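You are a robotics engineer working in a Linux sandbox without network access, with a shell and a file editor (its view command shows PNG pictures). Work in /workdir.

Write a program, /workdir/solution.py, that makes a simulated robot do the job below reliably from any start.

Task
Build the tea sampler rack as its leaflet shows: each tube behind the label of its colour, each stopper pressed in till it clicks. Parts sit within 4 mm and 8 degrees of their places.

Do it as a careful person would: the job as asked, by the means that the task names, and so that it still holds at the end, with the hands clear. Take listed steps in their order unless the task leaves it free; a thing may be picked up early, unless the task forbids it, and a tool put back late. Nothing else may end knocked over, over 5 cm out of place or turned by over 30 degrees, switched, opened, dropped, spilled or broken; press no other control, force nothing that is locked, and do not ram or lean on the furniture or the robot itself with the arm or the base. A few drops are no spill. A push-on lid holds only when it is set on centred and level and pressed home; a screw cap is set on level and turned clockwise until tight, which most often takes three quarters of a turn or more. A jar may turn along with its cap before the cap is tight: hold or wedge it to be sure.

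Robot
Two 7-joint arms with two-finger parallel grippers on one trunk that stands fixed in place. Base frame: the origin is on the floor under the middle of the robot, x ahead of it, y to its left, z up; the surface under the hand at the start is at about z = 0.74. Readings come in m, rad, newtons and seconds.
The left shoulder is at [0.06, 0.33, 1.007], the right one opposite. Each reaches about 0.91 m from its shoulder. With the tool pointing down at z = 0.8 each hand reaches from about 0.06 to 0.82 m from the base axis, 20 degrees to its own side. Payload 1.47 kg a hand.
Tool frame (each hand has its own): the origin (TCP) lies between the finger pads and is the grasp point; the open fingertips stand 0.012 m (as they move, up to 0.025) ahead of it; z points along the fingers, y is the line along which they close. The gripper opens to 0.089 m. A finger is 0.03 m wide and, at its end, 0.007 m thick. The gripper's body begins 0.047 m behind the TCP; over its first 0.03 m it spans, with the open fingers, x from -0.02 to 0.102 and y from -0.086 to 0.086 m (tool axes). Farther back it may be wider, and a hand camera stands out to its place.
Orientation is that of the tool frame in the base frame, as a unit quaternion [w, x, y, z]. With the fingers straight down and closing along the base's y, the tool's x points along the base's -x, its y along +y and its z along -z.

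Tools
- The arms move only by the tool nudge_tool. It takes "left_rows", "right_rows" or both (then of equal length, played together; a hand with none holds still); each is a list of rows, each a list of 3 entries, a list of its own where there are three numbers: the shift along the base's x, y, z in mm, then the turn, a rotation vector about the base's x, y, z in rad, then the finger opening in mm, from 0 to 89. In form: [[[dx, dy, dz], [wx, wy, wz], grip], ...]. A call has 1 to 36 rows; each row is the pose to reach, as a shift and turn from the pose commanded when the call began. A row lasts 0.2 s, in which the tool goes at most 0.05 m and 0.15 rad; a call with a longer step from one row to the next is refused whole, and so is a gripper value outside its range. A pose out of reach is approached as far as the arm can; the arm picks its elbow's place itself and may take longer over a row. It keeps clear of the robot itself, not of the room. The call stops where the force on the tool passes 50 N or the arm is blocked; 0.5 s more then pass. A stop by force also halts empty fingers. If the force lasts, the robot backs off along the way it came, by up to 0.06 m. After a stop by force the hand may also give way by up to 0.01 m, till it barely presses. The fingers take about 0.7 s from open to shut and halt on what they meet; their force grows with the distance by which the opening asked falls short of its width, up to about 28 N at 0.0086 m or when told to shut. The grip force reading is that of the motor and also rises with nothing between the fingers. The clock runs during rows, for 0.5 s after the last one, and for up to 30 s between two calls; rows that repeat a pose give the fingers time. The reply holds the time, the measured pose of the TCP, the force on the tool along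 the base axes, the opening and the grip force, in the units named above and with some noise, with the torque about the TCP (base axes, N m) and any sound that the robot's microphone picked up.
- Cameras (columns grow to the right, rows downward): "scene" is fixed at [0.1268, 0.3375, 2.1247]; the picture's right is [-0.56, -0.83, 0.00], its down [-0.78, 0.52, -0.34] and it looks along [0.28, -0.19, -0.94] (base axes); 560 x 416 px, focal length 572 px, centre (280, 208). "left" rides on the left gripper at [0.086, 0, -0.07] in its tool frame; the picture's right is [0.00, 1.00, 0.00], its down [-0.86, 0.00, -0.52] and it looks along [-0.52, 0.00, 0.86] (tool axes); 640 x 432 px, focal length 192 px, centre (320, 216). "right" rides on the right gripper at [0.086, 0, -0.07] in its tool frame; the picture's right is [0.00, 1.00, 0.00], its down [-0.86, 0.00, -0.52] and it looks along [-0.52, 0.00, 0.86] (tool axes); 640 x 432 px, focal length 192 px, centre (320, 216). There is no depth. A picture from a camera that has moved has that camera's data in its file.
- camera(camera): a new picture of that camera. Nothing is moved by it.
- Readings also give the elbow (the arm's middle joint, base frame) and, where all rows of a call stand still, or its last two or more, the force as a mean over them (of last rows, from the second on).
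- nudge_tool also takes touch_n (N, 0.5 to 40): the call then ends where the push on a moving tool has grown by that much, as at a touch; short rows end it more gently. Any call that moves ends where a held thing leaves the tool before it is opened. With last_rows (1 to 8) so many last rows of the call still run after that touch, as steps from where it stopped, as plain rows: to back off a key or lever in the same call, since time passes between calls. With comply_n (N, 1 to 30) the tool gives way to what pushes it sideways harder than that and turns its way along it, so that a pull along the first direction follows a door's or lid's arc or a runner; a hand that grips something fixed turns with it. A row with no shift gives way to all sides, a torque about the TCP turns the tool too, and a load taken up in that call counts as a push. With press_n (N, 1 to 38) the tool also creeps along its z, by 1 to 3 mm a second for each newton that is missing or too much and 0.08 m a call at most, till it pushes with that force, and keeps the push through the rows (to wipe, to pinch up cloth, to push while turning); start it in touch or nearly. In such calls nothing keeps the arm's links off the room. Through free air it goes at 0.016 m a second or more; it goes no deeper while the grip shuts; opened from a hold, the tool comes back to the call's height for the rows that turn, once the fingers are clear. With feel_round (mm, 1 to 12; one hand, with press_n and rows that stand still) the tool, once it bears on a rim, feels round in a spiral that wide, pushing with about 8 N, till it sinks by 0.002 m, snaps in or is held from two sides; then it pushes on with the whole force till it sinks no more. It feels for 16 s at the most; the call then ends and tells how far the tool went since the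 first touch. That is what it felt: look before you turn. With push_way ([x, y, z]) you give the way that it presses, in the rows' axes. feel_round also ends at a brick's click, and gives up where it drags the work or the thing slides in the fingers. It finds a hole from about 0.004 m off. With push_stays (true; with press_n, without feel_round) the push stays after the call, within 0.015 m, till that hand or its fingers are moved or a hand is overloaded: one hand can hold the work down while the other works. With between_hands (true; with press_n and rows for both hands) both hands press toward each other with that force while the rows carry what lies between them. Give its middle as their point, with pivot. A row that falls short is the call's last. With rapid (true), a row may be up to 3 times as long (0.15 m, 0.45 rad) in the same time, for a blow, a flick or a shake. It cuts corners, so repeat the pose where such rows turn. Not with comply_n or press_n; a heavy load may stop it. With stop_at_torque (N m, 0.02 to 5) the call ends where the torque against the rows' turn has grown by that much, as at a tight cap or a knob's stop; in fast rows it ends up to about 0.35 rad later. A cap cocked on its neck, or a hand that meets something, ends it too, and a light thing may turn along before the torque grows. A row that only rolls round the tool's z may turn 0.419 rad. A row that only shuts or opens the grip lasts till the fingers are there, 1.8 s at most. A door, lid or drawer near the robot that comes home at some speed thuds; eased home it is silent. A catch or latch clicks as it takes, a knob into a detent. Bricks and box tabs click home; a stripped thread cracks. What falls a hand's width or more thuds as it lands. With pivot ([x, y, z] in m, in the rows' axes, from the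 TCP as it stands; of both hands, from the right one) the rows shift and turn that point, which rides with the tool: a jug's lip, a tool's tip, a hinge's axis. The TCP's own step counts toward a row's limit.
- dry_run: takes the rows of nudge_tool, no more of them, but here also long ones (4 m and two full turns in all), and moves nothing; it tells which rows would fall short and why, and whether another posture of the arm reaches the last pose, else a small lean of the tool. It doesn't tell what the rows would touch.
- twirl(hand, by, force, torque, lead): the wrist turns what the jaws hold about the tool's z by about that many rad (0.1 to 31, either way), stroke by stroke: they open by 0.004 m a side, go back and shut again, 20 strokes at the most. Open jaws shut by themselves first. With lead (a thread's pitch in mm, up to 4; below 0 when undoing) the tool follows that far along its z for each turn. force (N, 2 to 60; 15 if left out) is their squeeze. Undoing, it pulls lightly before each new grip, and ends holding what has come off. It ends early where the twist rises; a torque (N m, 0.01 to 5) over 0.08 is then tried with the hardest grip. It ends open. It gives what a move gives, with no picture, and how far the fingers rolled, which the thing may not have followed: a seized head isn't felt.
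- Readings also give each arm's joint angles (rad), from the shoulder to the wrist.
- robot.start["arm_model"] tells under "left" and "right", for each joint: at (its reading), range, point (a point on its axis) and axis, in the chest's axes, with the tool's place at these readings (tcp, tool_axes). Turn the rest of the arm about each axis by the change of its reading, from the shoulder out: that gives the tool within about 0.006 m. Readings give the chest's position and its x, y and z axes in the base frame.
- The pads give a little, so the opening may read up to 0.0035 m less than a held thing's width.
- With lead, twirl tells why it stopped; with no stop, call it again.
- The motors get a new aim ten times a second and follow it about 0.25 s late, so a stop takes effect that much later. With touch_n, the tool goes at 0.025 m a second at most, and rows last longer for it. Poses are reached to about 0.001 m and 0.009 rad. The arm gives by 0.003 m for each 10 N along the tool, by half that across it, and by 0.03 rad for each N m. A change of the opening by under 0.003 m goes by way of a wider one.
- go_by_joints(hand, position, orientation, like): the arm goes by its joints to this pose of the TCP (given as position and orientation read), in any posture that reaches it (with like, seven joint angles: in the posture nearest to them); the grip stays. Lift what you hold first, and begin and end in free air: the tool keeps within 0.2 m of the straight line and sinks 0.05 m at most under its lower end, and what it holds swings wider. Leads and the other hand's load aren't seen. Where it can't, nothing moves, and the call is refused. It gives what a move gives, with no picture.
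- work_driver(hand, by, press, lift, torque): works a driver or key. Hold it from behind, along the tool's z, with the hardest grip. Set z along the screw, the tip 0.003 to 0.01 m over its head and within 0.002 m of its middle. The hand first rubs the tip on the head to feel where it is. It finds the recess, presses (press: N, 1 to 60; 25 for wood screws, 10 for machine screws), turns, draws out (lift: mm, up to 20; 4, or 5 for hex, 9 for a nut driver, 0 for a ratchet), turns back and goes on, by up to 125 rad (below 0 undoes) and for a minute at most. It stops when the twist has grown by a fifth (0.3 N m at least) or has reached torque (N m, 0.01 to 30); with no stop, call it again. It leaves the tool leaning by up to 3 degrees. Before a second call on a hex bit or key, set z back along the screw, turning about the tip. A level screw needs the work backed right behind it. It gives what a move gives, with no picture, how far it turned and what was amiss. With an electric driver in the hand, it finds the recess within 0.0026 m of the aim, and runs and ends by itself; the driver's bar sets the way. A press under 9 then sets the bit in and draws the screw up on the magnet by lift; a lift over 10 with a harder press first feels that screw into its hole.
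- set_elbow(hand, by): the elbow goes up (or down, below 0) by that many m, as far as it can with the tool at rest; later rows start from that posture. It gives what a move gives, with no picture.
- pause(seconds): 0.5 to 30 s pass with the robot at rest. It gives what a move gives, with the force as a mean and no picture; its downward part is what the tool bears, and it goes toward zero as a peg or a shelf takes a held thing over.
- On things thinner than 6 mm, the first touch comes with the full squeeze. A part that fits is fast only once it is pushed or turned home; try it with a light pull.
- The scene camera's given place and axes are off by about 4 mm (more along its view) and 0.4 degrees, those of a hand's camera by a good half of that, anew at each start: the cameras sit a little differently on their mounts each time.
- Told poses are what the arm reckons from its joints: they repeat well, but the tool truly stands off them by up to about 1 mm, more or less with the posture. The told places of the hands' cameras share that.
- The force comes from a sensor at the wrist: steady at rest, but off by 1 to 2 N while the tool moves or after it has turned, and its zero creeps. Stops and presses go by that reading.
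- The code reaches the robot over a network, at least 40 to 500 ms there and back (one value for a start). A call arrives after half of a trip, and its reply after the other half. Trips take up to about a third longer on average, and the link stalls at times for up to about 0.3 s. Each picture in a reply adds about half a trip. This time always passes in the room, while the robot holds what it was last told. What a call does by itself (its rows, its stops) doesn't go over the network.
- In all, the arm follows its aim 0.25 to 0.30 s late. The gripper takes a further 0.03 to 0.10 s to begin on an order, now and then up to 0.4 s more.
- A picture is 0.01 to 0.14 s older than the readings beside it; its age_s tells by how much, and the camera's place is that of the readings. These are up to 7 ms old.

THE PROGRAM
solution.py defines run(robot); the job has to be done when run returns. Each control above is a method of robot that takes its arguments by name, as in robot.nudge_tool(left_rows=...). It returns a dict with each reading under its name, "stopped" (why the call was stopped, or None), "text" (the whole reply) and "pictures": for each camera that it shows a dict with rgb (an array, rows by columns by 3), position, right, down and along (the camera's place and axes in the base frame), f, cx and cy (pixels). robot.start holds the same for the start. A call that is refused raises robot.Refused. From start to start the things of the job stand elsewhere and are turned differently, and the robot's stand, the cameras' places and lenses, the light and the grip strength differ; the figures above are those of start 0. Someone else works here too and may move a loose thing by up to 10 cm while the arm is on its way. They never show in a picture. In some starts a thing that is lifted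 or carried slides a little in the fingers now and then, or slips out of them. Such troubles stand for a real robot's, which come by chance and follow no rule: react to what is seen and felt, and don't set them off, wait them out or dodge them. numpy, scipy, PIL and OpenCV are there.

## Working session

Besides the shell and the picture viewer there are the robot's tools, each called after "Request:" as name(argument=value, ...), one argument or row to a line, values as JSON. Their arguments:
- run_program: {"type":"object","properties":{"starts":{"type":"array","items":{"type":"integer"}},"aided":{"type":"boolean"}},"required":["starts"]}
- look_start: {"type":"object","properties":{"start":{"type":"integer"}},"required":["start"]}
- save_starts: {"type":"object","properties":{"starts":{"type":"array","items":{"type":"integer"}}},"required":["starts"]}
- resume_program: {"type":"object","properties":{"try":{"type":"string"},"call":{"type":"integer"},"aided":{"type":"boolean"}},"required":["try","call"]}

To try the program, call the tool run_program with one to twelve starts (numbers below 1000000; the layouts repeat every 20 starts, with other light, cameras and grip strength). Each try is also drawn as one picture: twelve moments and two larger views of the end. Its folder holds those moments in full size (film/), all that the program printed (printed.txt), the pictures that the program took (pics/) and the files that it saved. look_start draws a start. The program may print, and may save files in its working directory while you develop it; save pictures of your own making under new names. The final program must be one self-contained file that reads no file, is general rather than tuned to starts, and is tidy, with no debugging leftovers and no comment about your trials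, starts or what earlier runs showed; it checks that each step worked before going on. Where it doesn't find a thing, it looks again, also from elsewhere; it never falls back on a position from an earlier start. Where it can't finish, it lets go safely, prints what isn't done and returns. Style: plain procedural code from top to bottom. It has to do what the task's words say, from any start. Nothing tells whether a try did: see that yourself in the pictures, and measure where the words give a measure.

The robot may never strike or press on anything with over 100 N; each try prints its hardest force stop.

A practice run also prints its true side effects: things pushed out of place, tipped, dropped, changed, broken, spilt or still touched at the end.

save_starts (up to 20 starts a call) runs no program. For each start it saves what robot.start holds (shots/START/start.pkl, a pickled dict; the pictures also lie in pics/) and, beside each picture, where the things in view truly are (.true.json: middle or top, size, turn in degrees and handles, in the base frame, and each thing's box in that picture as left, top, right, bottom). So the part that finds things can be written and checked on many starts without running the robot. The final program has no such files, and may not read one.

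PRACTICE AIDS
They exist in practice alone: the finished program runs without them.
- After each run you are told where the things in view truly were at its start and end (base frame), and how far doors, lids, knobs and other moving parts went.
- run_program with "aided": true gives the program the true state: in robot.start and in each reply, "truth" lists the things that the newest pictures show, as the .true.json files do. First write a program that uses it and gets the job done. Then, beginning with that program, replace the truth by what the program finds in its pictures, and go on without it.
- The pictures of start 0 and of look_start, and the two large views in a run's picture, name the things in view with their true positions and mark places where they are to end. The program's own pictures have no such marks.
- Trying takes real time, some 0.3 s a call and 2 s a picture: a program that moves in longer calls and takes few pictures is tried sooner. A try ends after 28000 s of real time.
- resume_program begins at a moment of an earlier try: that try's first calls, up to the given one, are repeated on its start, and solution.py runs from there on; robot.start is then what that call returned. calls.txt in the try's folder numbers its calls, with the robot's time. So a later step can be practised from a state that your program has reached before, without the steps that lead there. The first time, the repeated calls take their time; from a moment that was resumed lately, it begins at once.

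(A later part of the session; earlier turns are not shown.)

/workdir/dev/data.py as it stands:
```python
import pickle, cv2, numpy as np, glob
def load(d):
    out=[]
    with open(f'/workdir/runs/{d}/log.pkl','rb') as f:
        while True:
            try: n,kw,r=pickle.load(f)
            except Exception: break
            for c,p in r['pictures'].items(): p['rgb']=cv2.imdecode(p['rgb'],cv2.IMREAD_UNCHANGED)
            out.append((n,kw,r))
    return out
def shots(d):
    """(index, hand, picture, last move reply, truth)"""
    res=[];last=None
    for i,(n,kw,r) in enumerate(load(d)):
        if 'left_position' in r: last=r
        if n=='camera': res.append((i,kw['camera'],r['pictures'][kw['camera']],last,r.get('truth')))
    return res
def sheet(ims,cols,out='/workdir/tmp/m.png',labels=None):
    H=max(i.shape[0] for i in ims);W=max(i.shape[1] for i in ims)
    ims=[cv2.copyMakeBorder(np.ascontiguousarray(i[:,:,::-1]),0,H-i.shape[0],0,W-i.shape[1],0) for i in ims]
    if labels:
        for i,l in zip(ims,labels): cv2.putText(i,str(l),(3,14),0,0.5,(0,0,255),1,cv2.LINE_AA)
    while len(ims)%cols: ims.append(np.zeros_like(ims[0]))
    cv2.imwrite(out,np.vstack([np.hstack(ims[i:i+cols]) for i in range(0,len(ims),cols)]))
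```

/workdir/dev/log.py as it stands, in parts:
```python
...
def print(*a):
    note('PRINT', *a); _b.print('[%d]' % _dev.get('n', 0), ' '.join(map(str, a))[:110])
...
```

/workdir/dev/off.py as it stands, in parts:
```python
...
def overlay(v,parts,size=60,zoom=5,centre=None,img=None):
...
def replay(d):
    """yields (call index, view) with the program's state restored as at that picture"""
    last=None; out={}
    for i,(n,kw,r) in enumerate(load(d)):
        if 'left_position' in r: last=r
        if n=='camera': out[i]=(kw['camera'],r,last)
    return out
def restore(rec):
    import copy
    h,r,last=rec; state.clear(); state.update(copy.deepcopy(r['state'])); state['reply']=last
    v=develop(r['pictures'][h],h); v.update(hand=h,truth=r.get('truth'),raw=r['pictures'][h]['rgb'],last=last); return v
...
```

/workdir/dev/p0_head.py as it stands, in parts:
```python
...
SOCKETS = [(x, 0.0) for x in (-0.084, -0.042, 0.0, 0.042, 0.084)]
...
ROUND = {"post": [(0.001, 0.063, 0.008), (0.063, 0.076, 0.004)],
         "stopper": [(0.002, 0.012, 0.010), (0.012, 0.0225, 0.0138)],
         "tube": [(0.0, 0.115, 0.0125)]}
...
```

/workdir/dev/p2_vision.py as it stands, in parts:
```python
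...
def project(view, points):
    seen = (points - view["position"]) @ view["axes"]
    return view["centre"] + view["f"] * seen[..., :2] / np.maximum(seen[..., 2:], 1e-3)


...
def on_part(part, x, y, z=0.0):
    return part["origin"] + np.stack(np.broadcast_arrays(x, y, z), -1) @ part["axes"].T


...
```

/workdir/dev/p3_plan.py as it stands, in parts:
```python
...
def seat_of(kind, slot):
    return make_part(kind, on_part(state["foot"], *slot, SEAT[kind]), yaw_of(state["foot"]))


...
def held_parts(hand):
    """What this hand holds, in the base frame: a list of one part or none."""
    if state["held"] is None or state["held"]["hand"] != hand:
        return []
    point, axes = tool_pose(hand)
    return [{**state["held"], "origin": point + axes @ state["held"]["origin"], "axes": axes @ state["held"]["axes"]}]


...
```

```bash
cd /workdir/dev; cat p4_task.py
```

```text
# ---------------------------------------------------------------- looking the table over

def look_past_load(robot, hand):
    return without(look(robot, hand), held_parts(hand))


def overview(robot):
    """Views of the whole table from both hands; each time from somewhat different places."""
    shift = 0.04 * (0, 1, -1)[state["overviews"] % 3]
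    state["overviews"] += 1
    views = []
    for hand in sorted(SIDE, key=lambda h: SIDE[h] * state["aim"][h]["point"][1]):
        park(robot, OTHER[hand])
        for x, y in ((0.52 + shift / 2, 0.16 + shift), (0.37 + shift, 0.27 - shift)):
            go_over(robot, hand, np.array([x, SIDE[hand] * y, 1.06]), SIDE[hand] * 0.3)
            views.append(look_past_load(robot, hand))
    return views


def best_fit(views, guesses):
    fits = [fit(views, guess) for guess in guesses]
    fits = [part for part in fits if part["agree"] > 0.4]
    return max(fits, key=lambda part: part["agree"] + 2 * part.get("score", 0), default=None)


def fit_rack(views):
    """Corrects the rack's place from its uppermost flat part; False if it is not about where it was."""
    guide = [part for part in rack_parts() if part["kind"] in HOLES][-1]
    top = guide["origin"][2] + SIZE[guide["kind"]][2]
    found = fit([without(view, rack_parts(), top) for view in views], guide)
    note("rack", guide["kind"], np.round(1000 * (found["origin"] - guide["origin"])[:2], 1), "%.2f deg" % np.degrees(wrap(yaw_of(found) - yaw_of(guide))), "agree %.2f of %d" % (found["agree"], found["sought"]))  #D
    if found["agree"] > 0.55:
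        state["foot"] = make_part("foot", at_height(found["origin"], TABLE), yaw_of(found))
    return found["agree"] > 0.55


def survey(robot):
    """Finds the rack and all loose parts."""
    views = overview(robot)
    if state["foot"] is None or not fit_rack(views):
        state["foot"] = best_fit(views, scan_for_slab(views, "foot")) or state["foot"]
    if state["foot"] is None:
        raise Trouble("the rack's foot is not to be seen")
    state["labels"] = state["labels"] or read_labels(views, state["foot"])
    taken = [kind for kind, _ in state["built"]] + ([state["held"]["kind"]] if state["held"] else [])
    views = [without(view, rack_parts()) for view in views]
    block, tubes = find_block(views)
    loose = [block] + tubes if block else []
    views = [without(view, loose) for view in views]
    rail = None if "rail" in taken else best_fit(views, scan_for_slab(views, "rail"))
    if rail:
        loose.append(rail)
        views = [without(view, [rail]) for view in views]
    for kind, count in (("stopper", len(SOCKETS)), ("post", len(POST_HOLES))):
        found = [part for part in scan_for_upright(views, kind) if part["score"] > 0.4]
        loose += [fit(views, part) for part in found[:count - taken.count(kind)]]
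    state["loose"] = loose
    if state["overviews"] == 1 or not state["built"]:
        state["back"] = max(corners(part)[:, 0].max() for part in all_but(None)) + 0.01
        state["table spots"] += [at_height(part["origin"], TABLE) for part in all_but(None)]
    note("survey", state["labels"], [(p["kind"][:4], p.get("colour", ""), np.round(p["origin"][:2], 3).tolist(), round(float(p.get("score", p.get("vote", 0))), 2)) for p in loose])  #D


def calibrate_on_foot(robot, hand):
    park(robot, OTHER[hand])
    views = []
    for turn, z, along in ((0.7, 0.92, 0.04), (1.6, 1.0, 0.0), (2.7, 0.92, -0.04)):
        point = within_reach(hand, at_height(on_part(state["foot"], along, 0), z), 0.04)
        yaw = bearing(hand, point) + SIDE[hand] * turn
        while room_at((point, yaw, 0.0), 0.089, []) < 0.01 and point[2] < 1.05:
            point = within_reach(hand, point + 0.02 * UP, 0.04)
        go_over(robot, hand, point, yaw)
        views.append(look(robot, hand))
    foot = fit(views, state["foot"])
    if foot["agree"] < 0.15:
        raise Trouble("the rack's foot is not where it was")
    state["foot"] = calibrate(hand, views, foot)
    state["calibrated"].add(hand)
    note("calibrated", hand, np.round(1000 * state["correction"][hand], 1), "agree %.2f" % fit(views, state["foot"])["agree"])  #D


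# ---------------------------------------------------------------- picking up

def grasp_poses(part):
    step = np.pi if part["kind"] in ("rail", "tube") else np.pi / 12
    point = on_part(part, 0, 0, GRASP[part["kind"]])
    return [(point, yaw, 0.0) for yaw in yaws_along(yaw_of(part), step)]


def jaw_gap(kind):
    return SIZE[kind][1] + 0.02


def hover_height(kind):
    """How far the hand rises from a grasp till its fingertips are well over the part."""
    return SIZE[kind][2] - GRASP[kind] + (0.085 if kind == "rail" else 0.05)


def plan_grasp(hand, part):
    return best_pose(hand, grasp_poses(part), jaw_gap(part["kind"]), all_but(part), hover_height(part["kind"]))


def refit_tube(view, tube):
    """Places the tubes by the block that they stand in, and makes sure of this one's colour."""
    block = next(part for part in state["loose"] if part["kind"] == "block")
    tubes = [part for part in state["loose"] if "hole" in part]
    found = fit([without(view, tubes, TABLE + SIZE["block"][2])], block)
    note("block", np.round(1000 * (found["origin"] - block["origin"])[:2], 1), "agree %.2f of %d" % (found["agree"], found["sought"]))  #D
    if found["agree"] < 0.7:
        found, tubes = find_block([without(view, rack_parts())])
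        if found is None or found["agree"] < 0.7:
            return False
    block.update(found)
    tubes = [part for part in state["loose"] if "hole" in part]
    for other in tubes:
        other.update(tube_in(block, other["hole"]))
    votes = band_votes([view], tube, tubes)
    note("votes", tube["colour"], np.round(votes, 2))  #D
    return votes[list(COLOURS).index(tube["colour"])] > max(0.1, 0.7 * votes.max())


def refit(view, part):
    """Corrects a loose part's place from a close view, searching round about if it was moved."""
    kind = part["kind"]
    if kind == "tube":
        return refit_tube(view, part)
    view = without(view, [other for other in all_but(part) if other["kind"] in (kind, "foot", "block", "tube")])
    for search in (False, True):
        if not search:
            guesses = [part]
        elif kind == "rail":
            guesses = scan_for_slab([view], kind)
        else:
            guesses = scan_for_upright([view], kind, (part["origin"] - 0.13, part["origin"] + 0.13))
        for guess in guesses:
            found = fit([view], guess)
            note(kind, "search" if search else "", np.round(1000 * (found["origin"] - part["origin"])[:2], 1), "agree %.2f of %d" % (found["agree"], found["sought"]), "" if kind == "rail" else "score %.2f" % round_score([view], kind, found["origin"], UP))  #D
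            if found["agree"] > 0.6 if kind == "rail" else round_score([view], kind, found["origin"], UP) > 0.4:
                part.update(found)
                return True
    return False


def pick_up(robot, hand, part):
    kind = part["kind"]
    rise = hover_height(kind) * UP
    park(robot, OTHER[hand])
    state["aim"][hand]["grip"] = jaw_gap(kind)
    for _ in range(4):
        (point, yaw, lean), cost = plan_grasp(hand, part)
        if cost > 10:
            raise Trouble(f"the {kind} is out of the {hand} hand's reach")
        go_over(robot, hand, point + rise, yaw, lean)
        if not refit(look(robot, hand), part):
            raise Trouble(f"the {kind} is not where it was")
        pose = min(grasp_poses(part), key=lambda pose: abs(pose[1] - yaw) + abs(pose[2] - lean))
        if np.linalg.norm(pose[0] - point) < 0.008 and abs(pose[1] - yaw) < 0.1:
            break
    else:
        raise Trouble(f"the {kind} is seen in a new place each time")
    note("pick", kind, hand, "turn %.2f cost %.2f room %.3f" % (wrist_turn(hand, point, yaw), cost, room_at(pose, jaw_gap(kind), all_but(part))), state["reply"][hand + "_joint angles"])  #D
    lift_elbow(robot, hand)
    check_move(hand, travel(robot, hand, [(pose[0] + 0.7 * rise, *pose[1:]), pose], step=0.005, touch_n=5))
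    if not refit(look(robot, hand), part) or np.linalg.norm(grasp_poses(part)[0][0] - pose[0]) > 0.006:
        raise Trouble(f"the {kind} is not between the fingers")
    set_grip(robot, hand, 0.0)
    note("opening", opening(hand))  #D
    if abs(opening(hand) - SIZE[kind][1]) > 0.004:
        raise Trouble(f"the fingers did not close on the {kind}")
    point, axes = tool_pose(hand)
    up = part["axes"][:, 2] @ axes
    state["held"] = {**make_part(kind, (part["origin"] - point) @ axes * [1, 0, 1], 0.0, np.arctan2(up[0], up[2])),
                     "hand": hand, "colour": part.get("colour")}
    state["loose"] = [other for other in state["loose"] if other is not part]
    check_move(hand, travel(robot, hand, [(pose[0] + 0.04 * UP, *pose[1:])], step=0.015))


# ---------------------------------------------------------------- setting down and fitting in

def holding_pose(origin, yaw):
    """The hand's pose that sets the held part upright with its origin here."""
    up = state["held"]["axes"][:, 2]
    lean = np.arctan2(up[0], -up[2])
    return origin - tool_axes(yaw, lean) @ state["held"]["origin"], yaw, lean


def place_yaws(target):
    """Along the rack; for a post any that keeps the camera on the side where it sees the foot."""
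    if target["kind"] != "post":
        return yaws_along(yaw_of(target), np.pi)
    outward = unit(target["origin"] - state["foot"]["origin"])
    return [yaw for yaw in yaws_along(yaw_of(target), np.pi / 12) if heading(yaw) @ outward > 0.1]


def place_cost(hand, target):
    poses = [(on_part(target, 0, 0, GRASP[target["kind"]]), yaw, 0.0) for yaw in place_yaws(target)]
    return best_pose(hand, poses, jaw_gap(target["kind"]), all_but(None), DEPTH[target["kind"]] + 0.04)[1]


def plan_place(hand, target):
    poses = [holding_pose(target["origin"], yaw) for yaw in place_yaws(target)]
    return best_pose(hand, poses, jaw_gap(target["kind"]), all_but(None), DEPTH[target["kind"]] + 0.04)


def lower(robot, hand, origin, yaw, force):
    """Lowers the held part toward this place till it meets something; tells how far above it stopped."""
    point, yaw, lean = holding_pose(origin, yaw)
    aim = state["aim"][hand]
    sag = aim["point"] + aim["axes"] @ state["held"]["origin"] - held_parts(hand)[0]["origin"]
    reply = travel(robot, hand, [(point + sag * [0.5, 0.5, 0], yaw, lean)], step=0.0025, touch_n=force)
    state["clicked"] |= "snap" in str(reply.get("heard"))
    note("lower", np.round(1000 * (held_parts(hand)[0]["origin"] - origin), 1), "sag", np.round(1000 * sag[:2], 1), reply[hand + "_force"], bool(reply["stopped"]), reply.get("heard"))  #D
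    return held_parts(hand)[0]["origin"][2] - origin[2]


def feel_in(robot, hand):
    """Leans the held part on the rim that stopped it and, only if it does bear there, feels round for the hole."""
    aim = state["aim"][hand]
    unloaded = state["reply"][hand + "_force"][2]
    reply = send(robot, hand, [(aim["point"] - depth * UP, aim["yaw"], aim["lean"]) for depth in (0.001, 0.002, 0.0025, 0.0025)])
    state["clicked"] |= "snap" in str(reply.get("heard"))
    note("lean", reply[hand + "_force"], reply[hand + "_position"])  #D
    if reply[hand + "_force"][2] - unloaded > 3 and not state["clicked"]:
        reply = send(robot, hand, [(aim["point"], aim["yaw"], aim["lean"])] * 3, press_n=10, feel_round=3, push_way=[0, 0, -1])
        state["clicked"] |= "snap" in str(reply.get("heard"))
        note("feel", str(reply["stopped"])[30:80], reply.get("heard"), [v for k, v in reply.items() if "first touch" in k])  #D


def let_go(robot, hand):
    kind, state["held"] = state["held"]["kind"], None
    set_grip(robot, hand, SIZE[kind][1] + 0.014)
    aim = state["aim"][hand]
    travel(robot, hand, [(aim["point"] + hover_height(kind) * UP, aim["yaw"], aim["lean"])], step=0.02)
    if np.linalg.norm(tool_pose(hand)[0] - aim["point"]) > 0.002:  # pressing shifts the commanded pose
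        aim["point"] = tool_pose(hand)[0]


def fit_in(robot, slot):
    hand, kind = state["held"]["hand"], state["held"]["kind"]
    park(robot, OTHER[hand])
    (_, yaw, _), cost = plan_place(hand, seat_of(kind, slot))
    for _ in range(4):
        aimed = seat_of(kind, slot)
        origin = aimed["origin"] + (DEPTH[kind] + 0.015) * UP
        if kind == "rail":  # it would hide the foot
            aside = 0.07 * aimed["axes"][:, 1]
            origin = at_height(origin - np.sign(aside[0]) * aside, CRUISE)
        point, yaw, lean = holding_pose(origin, yaw)
        go_over(robot, hand, within_reach(hand, point, 0.004), yaw, lean)
        view = look(robot, hand)
        truth_note(hand)  #D
        if not fit_rack([without(view, held_parts(hand))]):
            raise Trouble("the rack is not where it was")
        seat = seat_of(kind, slot)
        yaw += wrap(yaw_of(seat) - yaw_of(aimed))
        if np.linalg.norm(seat["origin"] - aimed["origin"]) < 0.005:
            break
    if kind == "rail":
        go_over(robot, hand, *holding_pose(seat["origin"] + (DEPTH[kind] + 0.015) * UP, yaw))
        look(robot, hand)  #D
        truth_note(hand)  #D
    note("place", kind, hand, "turn %.2f cost %.2f" % (wrist_turn(hand, seat["origin"], yaw), cost), state["reply"][hand + "_joint angles"])  #D
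    state["clicked"] = False
    lower(robot, hand, seat["origin"] + (DEPTH[kind] + 0.004) * UP, yaw, 4)
    goal = seat["origin"] - 0.002 * UP
    for _ in range(3):
        short = lower(robot, hand, goal, yaw, 12 if kind == "stopper" else 4) - 0.002
        if short > 0.003 and not state["clicked"]:
            feel_in(robot, hand)
            origin = held_parts(hand)[0]["origin"]
            short, goal = origin[2] - seat["origin"][2], at_height(origin, goal[2])
        if short < 0.003 or state["clicked"]:
            break
    if short > 0.003 or (kind == "stopper" and not state["clicked"]):
        raise Trouble(f"the {kind} does not go in")
    state["built"].append((kind, slot))
    let_go(robot, hand)
    look(robot, hand)  #D
    truth_note(hand, seat)  #D


def free_spot(part):
    """A free place on the table, amid those where parts have stood, that both hands reach."""
    stood = np.array(state["table spots"])
    spots = np.concatenate([(stood[:, None] + share * (stood - stood[:, None])).reshape(-1, 3) for share in (0.25, 0.5)])
    length = SIZE[part["kind"]][0]
    body = spots[:, None] + np.linspace(-length / 2, length / 2, 7)[:, None] * heading(yaw_of(part)) + 0.01 * UP
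    room = np.min([distance_to(other, body) for other in all_but(None)] + [distance_to_leaflet(body)], axis=(0, 2))
    spare = np.array([min(spare_reach(hand, spot + 0.2 * UP) for hand in SIDE) for spot in spots])
    return spots[np.argmax(np.minimum(room, 0.07) + 2 * np.minimum(spare, 0.03) - 0.02 * np.linalg.norm(spots - part["origin"], axis=1))]


def set_down(robot):
    """Stands the held part on the table and returns it as a loose part."""
    hand = state["held"]["hand"]
    part = held_parts(hand)[0]
    target = make_part(part["kind"], free_spot(part), yaw_of(part))
    (_, yaw, _), _ = plan_place(hand, target)
    go_over(robot, hand, *holding_pose(target["origin"] + 0.015 * UP, yaw))
    lower(robot, hand, target["origin"] - 0.002 * UP, yaw, 3)
    target["colour"] = part["colour"]
    state["loose"].append(target)
    let_go(robot, hand)
    return target


# ---------------------------------------------------------------- the job

def fetch(robot, kind, slot, colour):
    """Picks up a part for this slot with a hand that reaches the slot, passing it across the table if need be."""
    parts = [part for part in state["loose"] if part["kind"] == kind and part.get("colour") == colour]
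    if not parts:
        raise Trouble(f"no loose {kind} is to be seen")
    placing = {hand: place_cost(hand, seat_of(kind, slot)) + 0.3 * (hand != state["last hand"]) for hand in SIDE}
    choices = [(plan_grasp(hand, part)[1] + min(placing[hand], 5 + placing[OTHER[hand]]), hand, part) for hand in SIDE for part in parts]
    _, hand, part = min(choices, key=lambda choice: choice[0])
    pick_up(robot, hand, part)
    if placing[hand] > 5 + placing[OTHER[hand]]:
        part = set_down(robot)
        hand = OTHER[hand]
        pick_up(robot, hand, part)
    state["last hand"] = hand


def back_off(robot):
    """After a mishap: frees the fingers, or keeps hold of the load, and rises straight up."""
    for hand, aim in state["aim"].items():
        if not held_parts(hand) and opening(hand) < 0.035:
            set_grip(robot, hand, opening(hand) + 0.014)
        rise = CRUISE - hull_at(hand, (aim["point"], aim["yaw"], aim["lean"]))[:, 2].min()
        if rise > 0:
            travel(robot, hand, [(aim["point"] + rise * UP, aim["yaw"], aim["lean"])], step=0.015)


def build_in(robot, kind, slot):
    for attempt in range(3):
        if (kind, slot) in state["built"]:
            break
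        try:
            if attempt or state["foot"] is None:
                survey(robot)
            for hand in SIDE:
                if hand not in state["calibrated"]:
                    calibrate_on_foot(robot, hand)
            if state["held"] is None:
                fetch(robot, kind, slot, state["labels"][SOCKETS.index(slot)] if kind == "tube" else None)
            fit_in(robot, slot)
        except Trouble as trouble:
            print(f"Trouble: {trouble}.")
            back_off(robot)
            for hand in SIDE:  #D
                if state["aim"][hand]["point"][2] < 1.05: look(robot, hand); truth_note(hand, None, True)  #D
    return (kind, slot) in state["built"]


def run(robot):
    state.update({"correction": {hand: np.zeros(6) for hand in SIDE}, "calibrated": set(), "white": {}, "overviews": 0,
                  "foot": None, "labels": None, "built": [], "loose": [], "held": None, "back": 0.55,
                  "table spots": [], "awkward": [], "last hand": None, "clicked": False})
    start_arms(robot)
    steps = [("post", slot) for slot in POST_HOLES] + [("rail", (0.0, 0.0))]
    steps += [(kind, slot) for kind in ("tube", "stopper") for slot in SOCKETS]
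    for index, (kind, slot) in enumerate(steps):
        note("==", kind, slot, "t=%.0f" % state["reply"]["t"])  #D
        if not build_in(robot, kind, slot):
            print("Not done:", ", ".join(kind for kind, _ in steps[index:]))
            break
    for hand in SIDE:
        park(robot, hand)
```

```bash
cd /workdir/dev; cat log.py off.py show.py calls.py build.sh; ls /workdir/runs
```

```text
# ---- DEV HARNESS ----
import pickle as _pickle, time as _time, builtins as _b
_notes = []
_dev = {}
def note(*a):
    if 'nf' not in _dev: _dev['nf'] = open('notes.txt', 'w')
    _b.print('[%d]' % _dev.get('n', 0), *a, file=_dev['nf'], flush=True)
def print(*a):
    note('PRINT', *a); _b.print('[%d]' % _dev.get('n', 0), ' '.join(map(str, a))[:110])
def truth_note(hand, seat=None, everything=False):
    tr = _dev.get('truth')
    if not tr: return
    if everything:
        note('TRUTH', [(t['name'][-7:], t['centre'], t['tilt']) for t in tr if t.get('tilt')]); return
    p = seat or held_parts(hand)[0]
    c = on_part(p, 0, 0, SIZE[p['kind']][2] / 2)
    ts = [t for t in tr if t['name'].endswith(p['kind'])]
    if not ts: return
    t = min(ts, key=lambda t: np.linalg.norm(c - t['centre']))
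    e = 1000 * (np.array(t['centre']) - c)
    note('TRUTH', 'seat' if seat else 'held', p['kind'], np.round(e if seat else e @ tool_pose(hand)[1], 1), 'tilt', t['tilt'])
class _Logged:
    def __init__(self, robot):
        self._r = robot; self.start = robot.start; self.Refused = robot.Refused
        self.f = open('log.pkl', 'wb'); _dev['n'] = 0
        self._dump('start', {}, robot.start)
    def _dump(self, name, kw, r):
        r = dict(r); r['pictures'] = {c: {**p, 'rgb': cv2.imencode('.png', p['rgb'])[1]} for c, p in r.get('pictures', {}).items()}
        if name == 'camera':
            r['state'] = {k: v for k, v in state.items() if k != 'reply'}
            _dev['truth'] = r.get('truth')
        _pickle.dump((name, kw, r), self.f); self.f.flush()
    def __getattr__(self, name):
        fn = getattr(self._r, name)
        def call(**kw):
            r = fn(**kw); _dev['n'] += 1
            self._dump(name, kw, r)
            if r.get('heard') or r.get('stopped'): note('   t=%s heard=%s stopped=%s' % (r.get('t'), r.get('heard'), str(r.get('stopped'))[:100]))
            return r
        return call
_run = run
def run(robot):
    t0 = _time.time()
    try:
        _run(_Logged(robot))
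    finally:
        _b.print('built %d, t=%.0f, real %.0f s' % (len(state.get('built', [])), state['reply']['t'], _time.time() - t0))
import sys, numpy as np, cv2, pickle
from data import *
src=''.join(open('/workdir/dev/'+f).read() for f in ('p0_head.py','p1_motion.py','p2_vision.py','p3_plan.py','p4_task.py'))
exec(compile(src,'sol','exec'),globals())
RUNS=['005_start%d'%i for i in (7,11,18,5,19,8)]
def reset():
    state.clear(); state.update(correction={h:np.zeros(6) for h in SIDE},white={})
def views(d):
    reset(); out=[]
    for i,h,pic,last,truth in shots(d):
        state['reply']=last
        v=develop(pic,h); v['hand']=h; v['truth']=truth; v['raw']=pic['rgb']; v['last']=last; out.append(v)
    return out
def u8(m,s=255): 
    m=np.clip(np.nan_to_num(m,nan=0.25*255/s)*s,0,255).astype(np.uint8)
    return m if m.ndim==3 else np.dstack([m]*3)
def overlay(v,parts,size=60,zoom=5,centre=None,img=None):
    c=project(v,on_part(parts[0],0,0,(ROUND[parts[0]['kind']][-1][1] if parts[0]['kind'] in ROUND else 0.02)/2)) if centre is None else np.array(centre)
    M=np.array([[zoom,0,zoom*(size/2-c[0])],[0,zoom,zoom*(size/2-c[1])]],float)
    im=cv2.warpAffine(np.clip(v['raw']*1.4,0,255).astype(np.uint8) if img is None else img,M,(size*zoom,size*zoom),flags=cv2.INTER_CUBIC)
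    for p in parts:
        P,N=outline(v,p)
        for q in project(v,P[~np.isnan(N[:,0])]): cv2.circle(im,tuple(np.round(M@[*q,1]).astype(int)),1,(0,255,0),-1)
        if p['kind'] in EDGE_CHANNEL:
            for q in find_edges(v,p,0.0015)[1]: cv2.circle(im,tuple(np.round(M@[*q,1]).astype(int)),1,(0,0,255),-1)
    return im
def tp(t,kind):
    c=np.array(t['centre']); return make_part(kind,[c[0],c[1],t['foot_top_z'][0]],np.radians(t['yaw']))
def calibrated(d):
    vs=views(d); foot=fit(vs[:2],scan_for_slab(vs[:2],'foot')[0])
    for h,ix in (('left',[0,2,3,4]),('right',[1,10,11,12])):
        calibrate(h,[vs[i] for i in ix],foot)
    for v in vs: place_camera(v,state['correction'][v['hand']])
    return vs
def replay(d):
    """yields (call index, view) with the program's state restored as at that picture"""
    last=None; out={}
    for i,(n,kw,r) in enumerate(load(d)):
        if 'left_position' in r: last=r
        if n=='camera': out[i]=(kw['camera'],r,last)
    return out
def restore(rec):
    import copy
    h,r,last=rec; state.clear(); state.update(copy.deepcopy(r['state'])); state['reply']=last
    v=develop(r['pictures'][h],h); v.update(hand=h,truth=r.get('truth'),raw=r['pictures'][h]['rgb'],last=last); return v
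def note(*a): print(*a)
from off import *
ims=[];lab=[]
for a in sys.argv[1:]:
    d,ix=a.split(':'); R=replay(d)
    for i in ix.split(','):
        i=max(k for k in R if k<=int(i)); ims.append(np.clip(R[i][1]['pictures'][R[i][0]]['rgb']*1.15,0,255).astype(np.uint8)[:370]); lab.append(f'{d}:{i}')
sheet(ims,2,labels=lab)
import sys
from data import *
d,a,b=sys.argv[1],int(sys.argv[2]),int(sys.argv[3])
L=load(d)
for i in range(a,min(b+1,len(L))):
    n,kw,r=L[i]
    if n=='camera': print(i,'camera',kw['camera']); continue
    h=kw.get('hand') or ('left' if 'left_rows' in kw else 'right'); rows=kw.get(h+'_rows',[])
    print(i,n,h,len(rows),[np.round(x,2).tolist() for x in rows[-1]] if rows else '',{k:v for k,v in kw.items() if 'rows' not in k and k!='hand'},'->',r.get(h+'_position'),r.get(h+'_force'),r.get(h+'_opening'),r.get(h+'_joint angles') if len(sys.argv)>4 else '',[(k[:50],str(v)[:70]) for k,v in r.items() if not k.startswith(('left_','right_','chest')) and k not in('text','pictures','truth','stopped')])
#!/bin/sh
cd /workdir/dev
if [ "$1" = final ]; then cat p0_head.py p1_motion.py p2_vision.py p3_plan.py p4_task.py | grep -v '#D$' > ../solution.py
else cat p0_head.py p1_motion.py p2_vision.py p3_plan.py p4_task.py log.py > ../solution.py; fi
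python3 -m py_compile ../solution.py && (python3 -m pyflakes ../solution.py 2>/dev/null; wc -l ../solution.py)
002_start0
003_start0
004_start0
005_start11
005_start18
005_start19
005_start5
005_start7
005_start8
006_start1
006_start3
007_start0
007_start1
007_start2
007_start3
007_start4
007_start5
007_start6
007_start7
008_start1
008_start11
008_start2
008_start3
008_start4
008_start5
008_start6
008_start7
```

```bash
cd /workdir/dev; cat data.py; grep -n -A12 "== stopper" ../runs/008_start5/notes.txt | tail -42 | cut -c1-200
```

```text
import pickle, cv2, numpy as np, glob
def load(d):
    out=[]
    with open(f'/workdir/runs/{d}/log.pkl','rb') as f:
        while True:
            try: n,kw,r=pickle.load(f)
            except Exception: break
            for c,p in r['pictures'].items(): p['rgb']=cv2.imdecode(p['rgb'],cv2.IMREAD_UNCHANGED)
            out.append((n,kw,r))
    return out
def shots(d):
    """(index, hand, picture, last move reply, truth)"""
    res=[];last=None
    for i,(n,kw,r) in enumerate(load(d)):
        if 'left_position' in r: last=r
        if n=='camera': res.append((i,kw['camera'],r['pictures'][kw['camera']],last,r.get('truth')))
    return res
def sheet(ims,cols,out='/workdir/tmp/m.png',labels=None):
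    H=max(i.shape[0] for i in ims);W=max(i.shape[1] for i in ims)
    ims=[cv2.copyMakeBorder(np.ascontiguousarray(i[:,:,::-1]),0,H-i.shape[0],0,W-i.shape[1],0) for i in ims]
    if labels:
        for i,l in zip(ims,labels): cv2.putText(i,str(l),(3,14),0,0.5,(0,0,255),1,cv2.LINE_AA)
    while len(ims)%cols: ims.append(np.zeros_like(ims[0]))
    cv2.imwrite(out,np.vstack([np.hstack(ims[i:i+cols]) for i in range(0,len(ims),cols)]))
142-[182] place stopper right turn 1.69 cost 0.59 [0.333, 0.079, 0.389, 2.126, -0.033, 0.946, -1.433]
143-[183] lower [ 0.2  0.4 -0.2] sag [-0.  -0.6] [0.4, 0.4, -0.2] False None
144-[184]    t=392.9 heard=snap stopped=None
145-[184] lower [0.3 0.3 1.6] sag [-0.2 -0.7] [-1.5, -1.0, 3.8] False snap
146-[187] TRUTH seat stopper [-0.9  0.3 -0.5] tilt 0
147:[187] == stopper (0.0, 0.0) t=396
148-[190] stopper  [-1.4  0.8] agree 0.95 of 61 score 0.85
149-[190] pick stopper right turn 0.52 cost 1.05 room 0.013 [0.068, 0.321, 0.197, 2.112, -0.099, 0.717, -2.548]
150-[192] stopper  [0.1 0.1] agree 0.96 of 57 score 0.75
151-[193] opening 0.0273
152-[197] TRUTH held stopper [ 0.3  0.3 -0.2] tilt 0
153-[197] rack rail [-0.3  1.2] 0.03 deg agree 0.98 of 50
154-[197] place stopper right turn 1.78 cost 0.61 [0.361, 0.108, 0.456, 2.094, -0.061, 0.96, -1.323]
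155-[198] lower [-0.1  0.1 -0.8] sag [ 0.5 -0.1] [0.1, 0.2, 0.2] False None
156-[199]    t=421.6 heard=snap stopped=None
157-[199] lower [ 0.3 -0.4  1.6] sag [ 0.3 -0.1] [-1.0, -0.9, 4.4] False snap
158-[202] TRUTH seat stopper [-1.  -0.6 -0.5] tilt 0
159:[202] == stopper (0.042, 0.0) t=425
160-[205] stopper  [-1.4  1.3] agree 0.93 of 61 score 0.71
161-[205] pick stopper right turn 0.26 cost 2.03 room 0.006 [-0.063, 0.29, 0.068, 2.155, -0.037, 0.698, -2.85]
162-[207] stopper  [0.3 0.1] agree 0.98 of 57 score 0.75
163-[208] opening 0.0276
164-[212] TRUTH held stopper [ 0.8 -0.3  0.2] tilt 0
165-[212] rack rail [ 0.1 -0.4] -0.01 deg agree 0.98 of 41
166-[212] place stopper right turn 1.86 cost 0.63 [0.393, 0.15, 0.515, 2.051, -0.091, 0.969, -1.211]
167-[213] lower [-0.2  0.3  0.1] sag [-0.3 -0.2] [0.1, 0.1, -0.1] False None
168-[214]    t=452.2 heard=snap stopped=None
169-[214] lower [-0.   0.3  1.6] sag [-0.  -0.4] [-1.0, -0.9, 4.6] False snap
170-[217] TRUTH seat stopper [-0.4 -0.9 -0.5] tilt 0
171:[217] == stopper (0.084, 0.0) t=456
172-[220] stopper  [-1.1  0.6] agree 0.97 of 61 score 0.92
173-[220] pick stopper right turn 0.62 cost 2.44 room -0.002 [0.061, 0.424, 0.318, 1.976, -0.192, 0.775, -2.386]
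174-[222] stopper  [ 0.5 -0.4] agree 0.95 of 57 score 0.75
175-[223] opening 0.0276
176-[227] TRUTH held stopper [ 1.5  0.1 -0. ] tilt 1
177-[227] rack rail [-1.5  1.9] -0.08 deg agree 0.94 of 34
178-[227] place stopper right turn 1.95 cost 0.66 [0.436, 0.199, 0.562, 2.002, -0.127, 0.979, -1.11]
179-[228] lower [-0.1  0.7 -0.4] sag [ 0.  -0.1] [-0.2, 0.2, -0.3] False None
180-[229]    t=481.6 heard=None stopped=stopped in row 8 (right hand): the force on the tool changed by as much as was asked; the commanded 
181-[229] lower [2.4 3.2 9.3] sag [ 0.1 -0.7] [-0.3, -0.2, 0.1] True None
182-[230] lean [0.0, -0.5, 0.0] [0.3455, 0.089, 0.8895]
183-[231] lower [0.5 0.9 3.6] sag [-0.2 -0.3] [0.3, -0.3, 5.6] False None
```

```bash
cd /workdir/dev; cat > z1.py <<'E'
from off import *
ims=[];lab=[]
for d,ix in (('008_start5',(227,212)),('008_start2',(90,170)),('008_start7',(36,)),('008_start6',(52,))):
    R=replay(d)
    for i in ix:
        i=min(k for k in R if k>=i); ims.append(np.clip(R[i][1]['pictures'][R[i][0]]['rgb']*1.15,0,255).astype(np.uint8)[:370]); lab.append(f'{d}:{i}')
sheet(ims,2,labels=lab)
E
python3 z1.py
```

```text
(no output)
```

View /workdir/tmp/m.png

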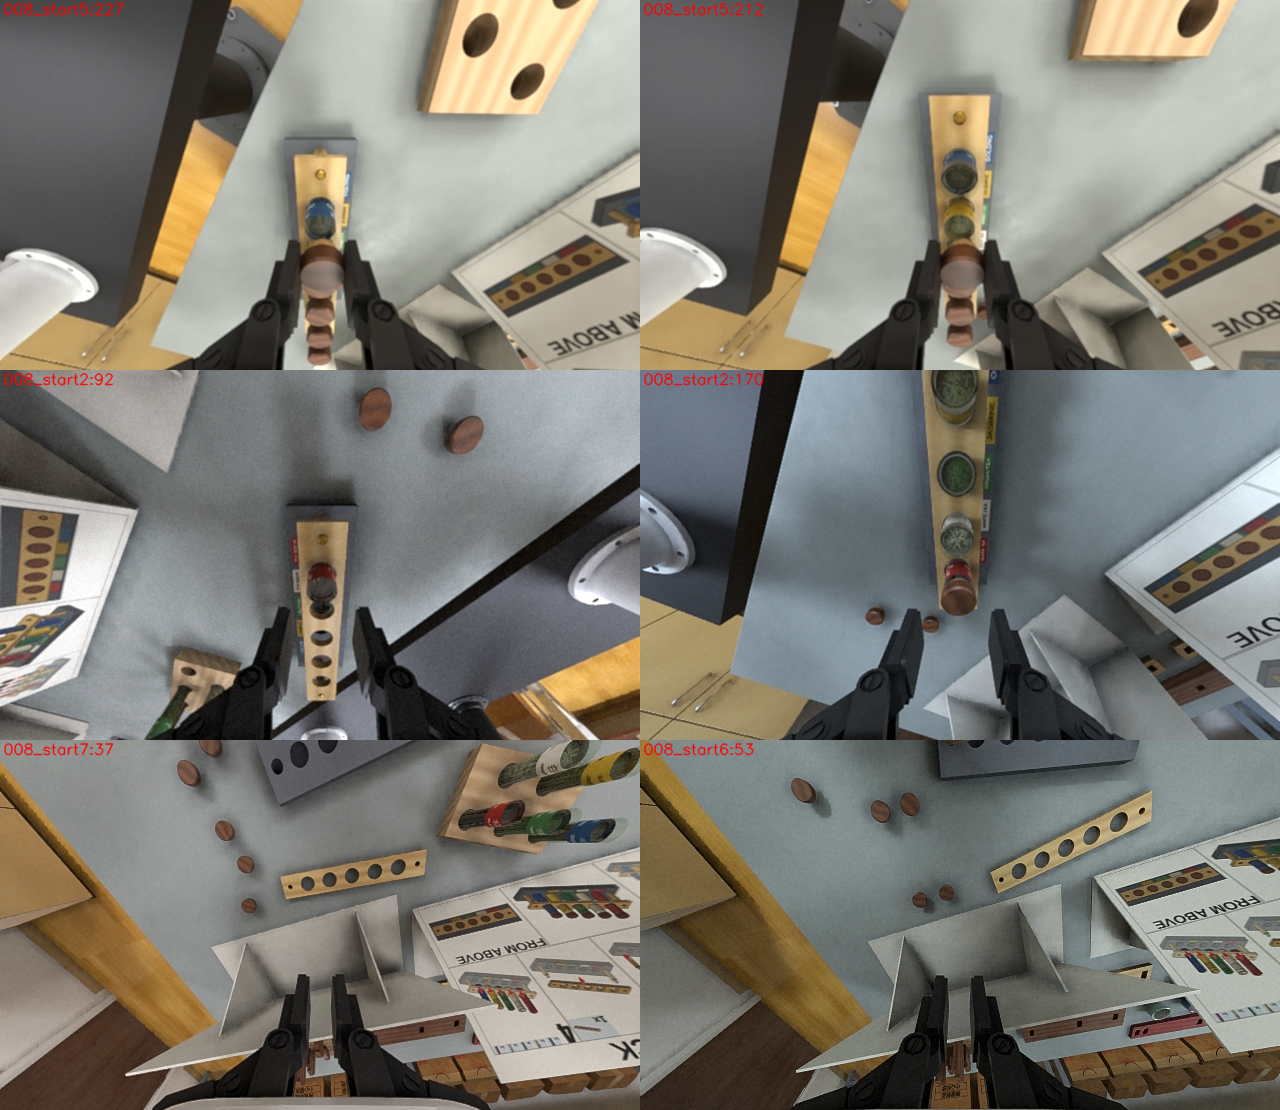

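```bash
cd /workdir/dev; cat > z2.py <<'E'
from off import *
ims=[];lab=[]
for d in ('008_start5','008_start2','008_start11'):
    R=replay(d); k=0
    for i in sorted(R):
        st=R[i][1]['state']
        if st['held'] and st['held']['kind']=='stopper' and len(st['built'])>=8 and k<5:
            v=restore(R[i]); h=held_parts(v['hand'])[0]
            slot=SOCKETS[len(st['built'])-8]; t=seat_of('tube',slot)
            if np.linalg.norm((h['origin']-t['origin'])[:2])>0.01: continue
            tt=min([x for x in v['truth'] if x['name'].endswith('tube')],key=lambda x:np.linalg.norm(np.array(x['centre'])-on_part(t,0,0,0.0575)))
            print(d,i,np.round(1000*(np.array(tt['centre'])-on_part(t,0,0,0.0575))@t['axes'],1),{k:tt[k] for k in tt if k not in('centre','box','size')})
            ROUND['tube']=[(0.075,0.105,0.0125)]
            ims.append(overlay(v,[t],size=64,zoom=4,centre=project(v,on_part(t,0,0,0.105)))); lab.append(f'{d[4:]}:{i}'); k+=1
sheet(ims,5,labels=lab)
E
python3 z2.py | cut -c1-220
```

```text
008_start5 167 [ 1.1  0.6 -0.5] {'name': 'red sample tube', 'yaw': -56.0, 'tilt': 0, 'foot_top_z': [0.748, 0.863]}
008_start5 182 [ 0.1  1.3 -0.5] {'name': 'cream sample tube', 'yaw': -56.0, 'tilt': 0, 'foot_top_z': [0.748, 0.863]}
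008_start5 197 [ 0.4  1.3 -0.5] {'name': 'green sample tube', 'yaw': -56.0, 'tilt': 0, 'foot_top_z': [0.748, 0.863]}
008_start5 212 [-0.4  1.9 -0.5] {'name': 'yellow sample tube', 'yaw': -56.0, 'tilt': 0, 'foot_top_z': [0.748, 0.863]}
008_start5 227 [-0.1  1.  -0.5] {'name': 'blue sample tube', 'yaw': -56.0, 'tilt': 0, 'foot_top_z': [0.748, 0.863]}
008_start2 165 [-0.3 -0.8 -0.5] {'name': 'red sample tube', 'yaw': -53.0, 'tilt': 0, 'foot_top_z': [0.748, 0.863]}
008_start2 180 [-0.7 -2.3 -0.5] {'name': 'cream sample tube', 'yaw': -52.0, 'tilt': 0, 'foot_top_z': [0.748, 0.863]}
008_start2 195 [-0.9 -2.1 -0.5] {'name': 'green sample tube', 'yaw': -52.0, 'tilt': 0, 'foot_top_z': [0.748, 0.863]}
008_start2 210 [-0.3 -1.7 -0.5] {'name': 'yellow sample tube', 'yaw': -52.0, 'tilt': 0, 'foot_top_z': [0.748, 0.863]}
008_start2 225 [-0.5 -2.1 -0.5] {'name': 'blue sample tube', 'yaw': -52.0, 'tilt': 0, 'foot_top_z': [0.748, 0.863]}
008_start11 172 [ 0.6 -1.2 -0.5] {'name': 'red sample tube', 'yaw': -88.0, 'tilt': 0, 'foot_top_z': [0.748, 0.863]}
008_start11 187 [ 2.5  0.8 -0.5] {'name': 'cream sample tube', 'yaw': -88.0, 'tilt': 0, 'foot_top_z': [0.748, 0.863]}
008_start11 216 [ 0.4  0.4 -0.5] {'name': 'green sample tube', 'yaw': -88.0, 'tilt': 0, 'foot_top_z': [0.748, 0.863]}
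008_start11 246 [ 0.9  0.8 -0.5] {'name': 'yellow sample tube', 'yaw': -88.0, 'tilt': 0, 'foot_top_z': [0.748, 0.863]}
008_start11 277 [ 0.6  0.3 -0.5] {'name': 'blue sample tube', 'yaw': -88.0, 'tilt': 0, 'foot_top_z': [0.748, 0.863]}
```

View /workdir/tmp/m.png

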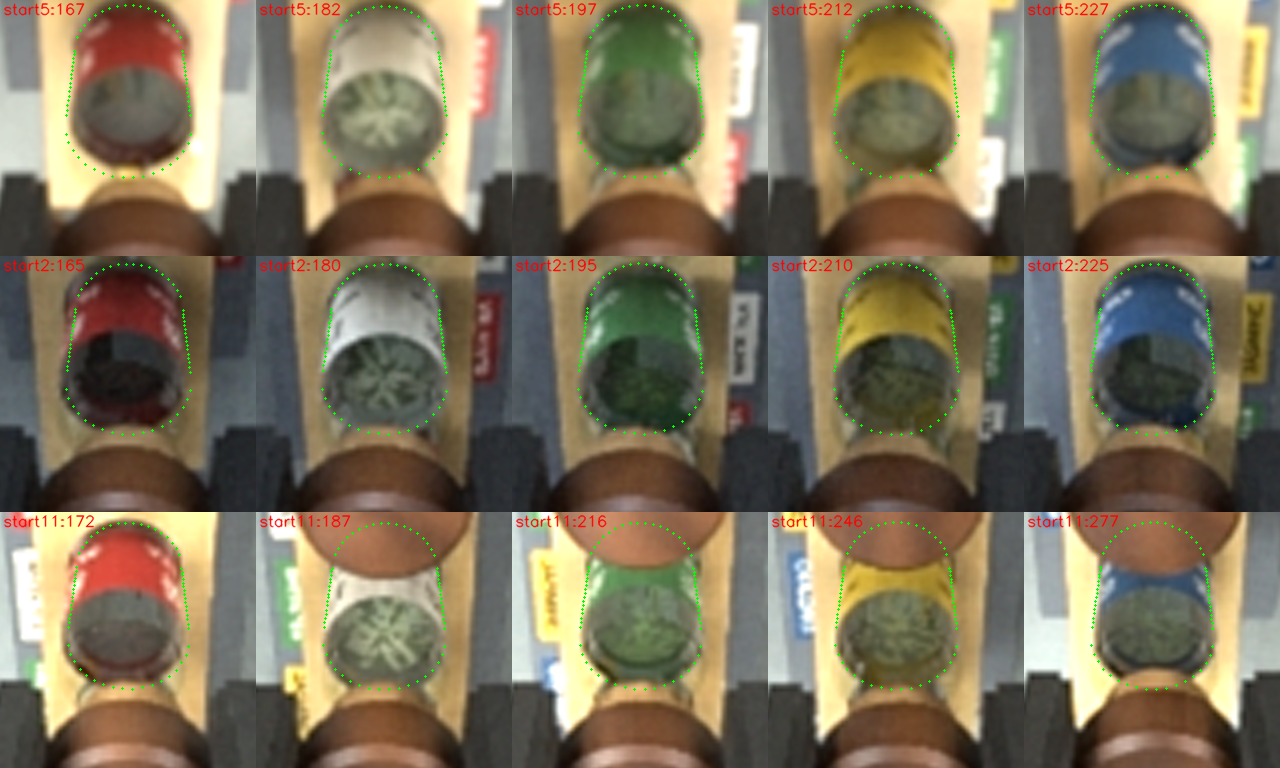

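```bash
cd /workdir/dev; cat > z3.py <<'E'
from data import *
for d in ('008_start7','008_start6'):
    L=load(d)
    for n,kw,r in L[50:]:
        ts=[t for t in (r.get('truth') or []) if t.get('tilt')]
        if ts: print(d,ts); break
print(sorted({t['name'] for n,kw,r in L for t in (r.get('truth') or [])}))
print(L[0][2].keys())
E
python3 z3.py; cat ../runs/008_start7/printed.txt | head -20; ls ../runs/008_start7; cat gather.py | head -30
```

```text
008_start7 [{'name': 'rack post', 'centre': [0.241, -0.186, 0.748], 'size': [0.016, 0.016, 0.078], 'yaw': -137.0, 'tilt': 90, 'foot_top_z': [0.738, 0.758]}]
008_start6 [{'name': 'rack post', 'centre': [0.354, -0.137, 0.793], 'size': [0.016, 0.016, 0.078], 'yaw': -55.0, 'tilt': 31, 'foot_top_z': [0.754, 0.831]}]
['blue sample tube', 'cream sample tube', 'filling block', 'green sample tube', 'leaflet', 'rack post', 'rack rail', 'red sample tube', 'slate rack foot', 'tube stopper', 'yellow sample tube']
dict_keys(['stopped', 'text', 't', 'left_position', 'left_orientation', 'left_force', 'left_moment', 'left_opening', 'left_grasp_force', 'left_joint angles', 'left_elbow', 'right_position', 'right_orientation', 'right_force', 'right_moment', 'right_opening', 'right_grasp_force', 'right_joint angles', 'right_elbow', 'chest position', 'chest axes', 'truth', 'pictures', 'arm_model'])
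[33] Trouble: the post slipped out of the fingers.
[51] Trouble: the post is not between the fingers.
[80] Trouble: no loose post is to be seen.
[97] Trouble: the post is not where it was.
[114] Trouble: the post is not between the fingers.
[116] Not done: post, rail, tube, tube, tube, tube, tube, stopper, stopper, stopper, stopper, stopper
built 1, t=208, real 269 s
calls.txt
film
film.png
log.pkl
notes.txt
pics
printed.txt
solution.py

def T(robot,name):
    out=[]
    for t in state['truth']:
        if name in t['name']: out.append(t)
    return out
def go(robot,h,p,yaw,grip=None,via=None):
    if grip is not None: state['aim'][h]['grip']=grip
    a=state['aim'][h]
    st=[(np.array(p,float),yaw,0.0)]
    if via: st=[(at_height(a['point'],max(via,a['point'][2])),a['yaw'],0.0),(at_height(p,via),yaw,0.0)]+st
    t0=state['reply']['t']
    r=travel(robot,h,st)
    q,R=tool_pose(h)
    print(h,np.round(p,3),'rel %.2f'%wrist_turn(h,np.array(p),yaw),'err',np.round((q-p)*1000,1),np.round(Rotation.from_matrix(R@tool_axes(yaw).T).as_rotvec(),3),r[h+'_joint angles'],'dt %.1f'%(r['t']-t0),[k for k in r if 'short' in k])
def yaw_rel(h,p,rel): return bearing(h,np.array(p))+SIDE[h]*rel
def yaw_near(h,p,a,lo=0.2):
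    rel=(wrist_turn(h,np.array(p),a)-lo)%np.pi+lo
    return yaw_rel(h,p,rel)
def run(robot):
    start_arms(robot)
    state['truth']=robot.start['truth']
    for h in ('right','left'):
        if abs(state['aim'][h]['yaw'])>1: print('wrapped',h,state['aim'][h]['yaw'])
    order=sorted(SIDE,key=lambda h:-SIDE[h]*state['aim'][h]['point'][1],reverse=True)
    for h in order:
        go(robot,h,[0.40,SIDE[h]*0.22,1.06],0.0,0.089)
    seen={}
    for h in SIDE:
        r=robot.camera(camera=h)
```

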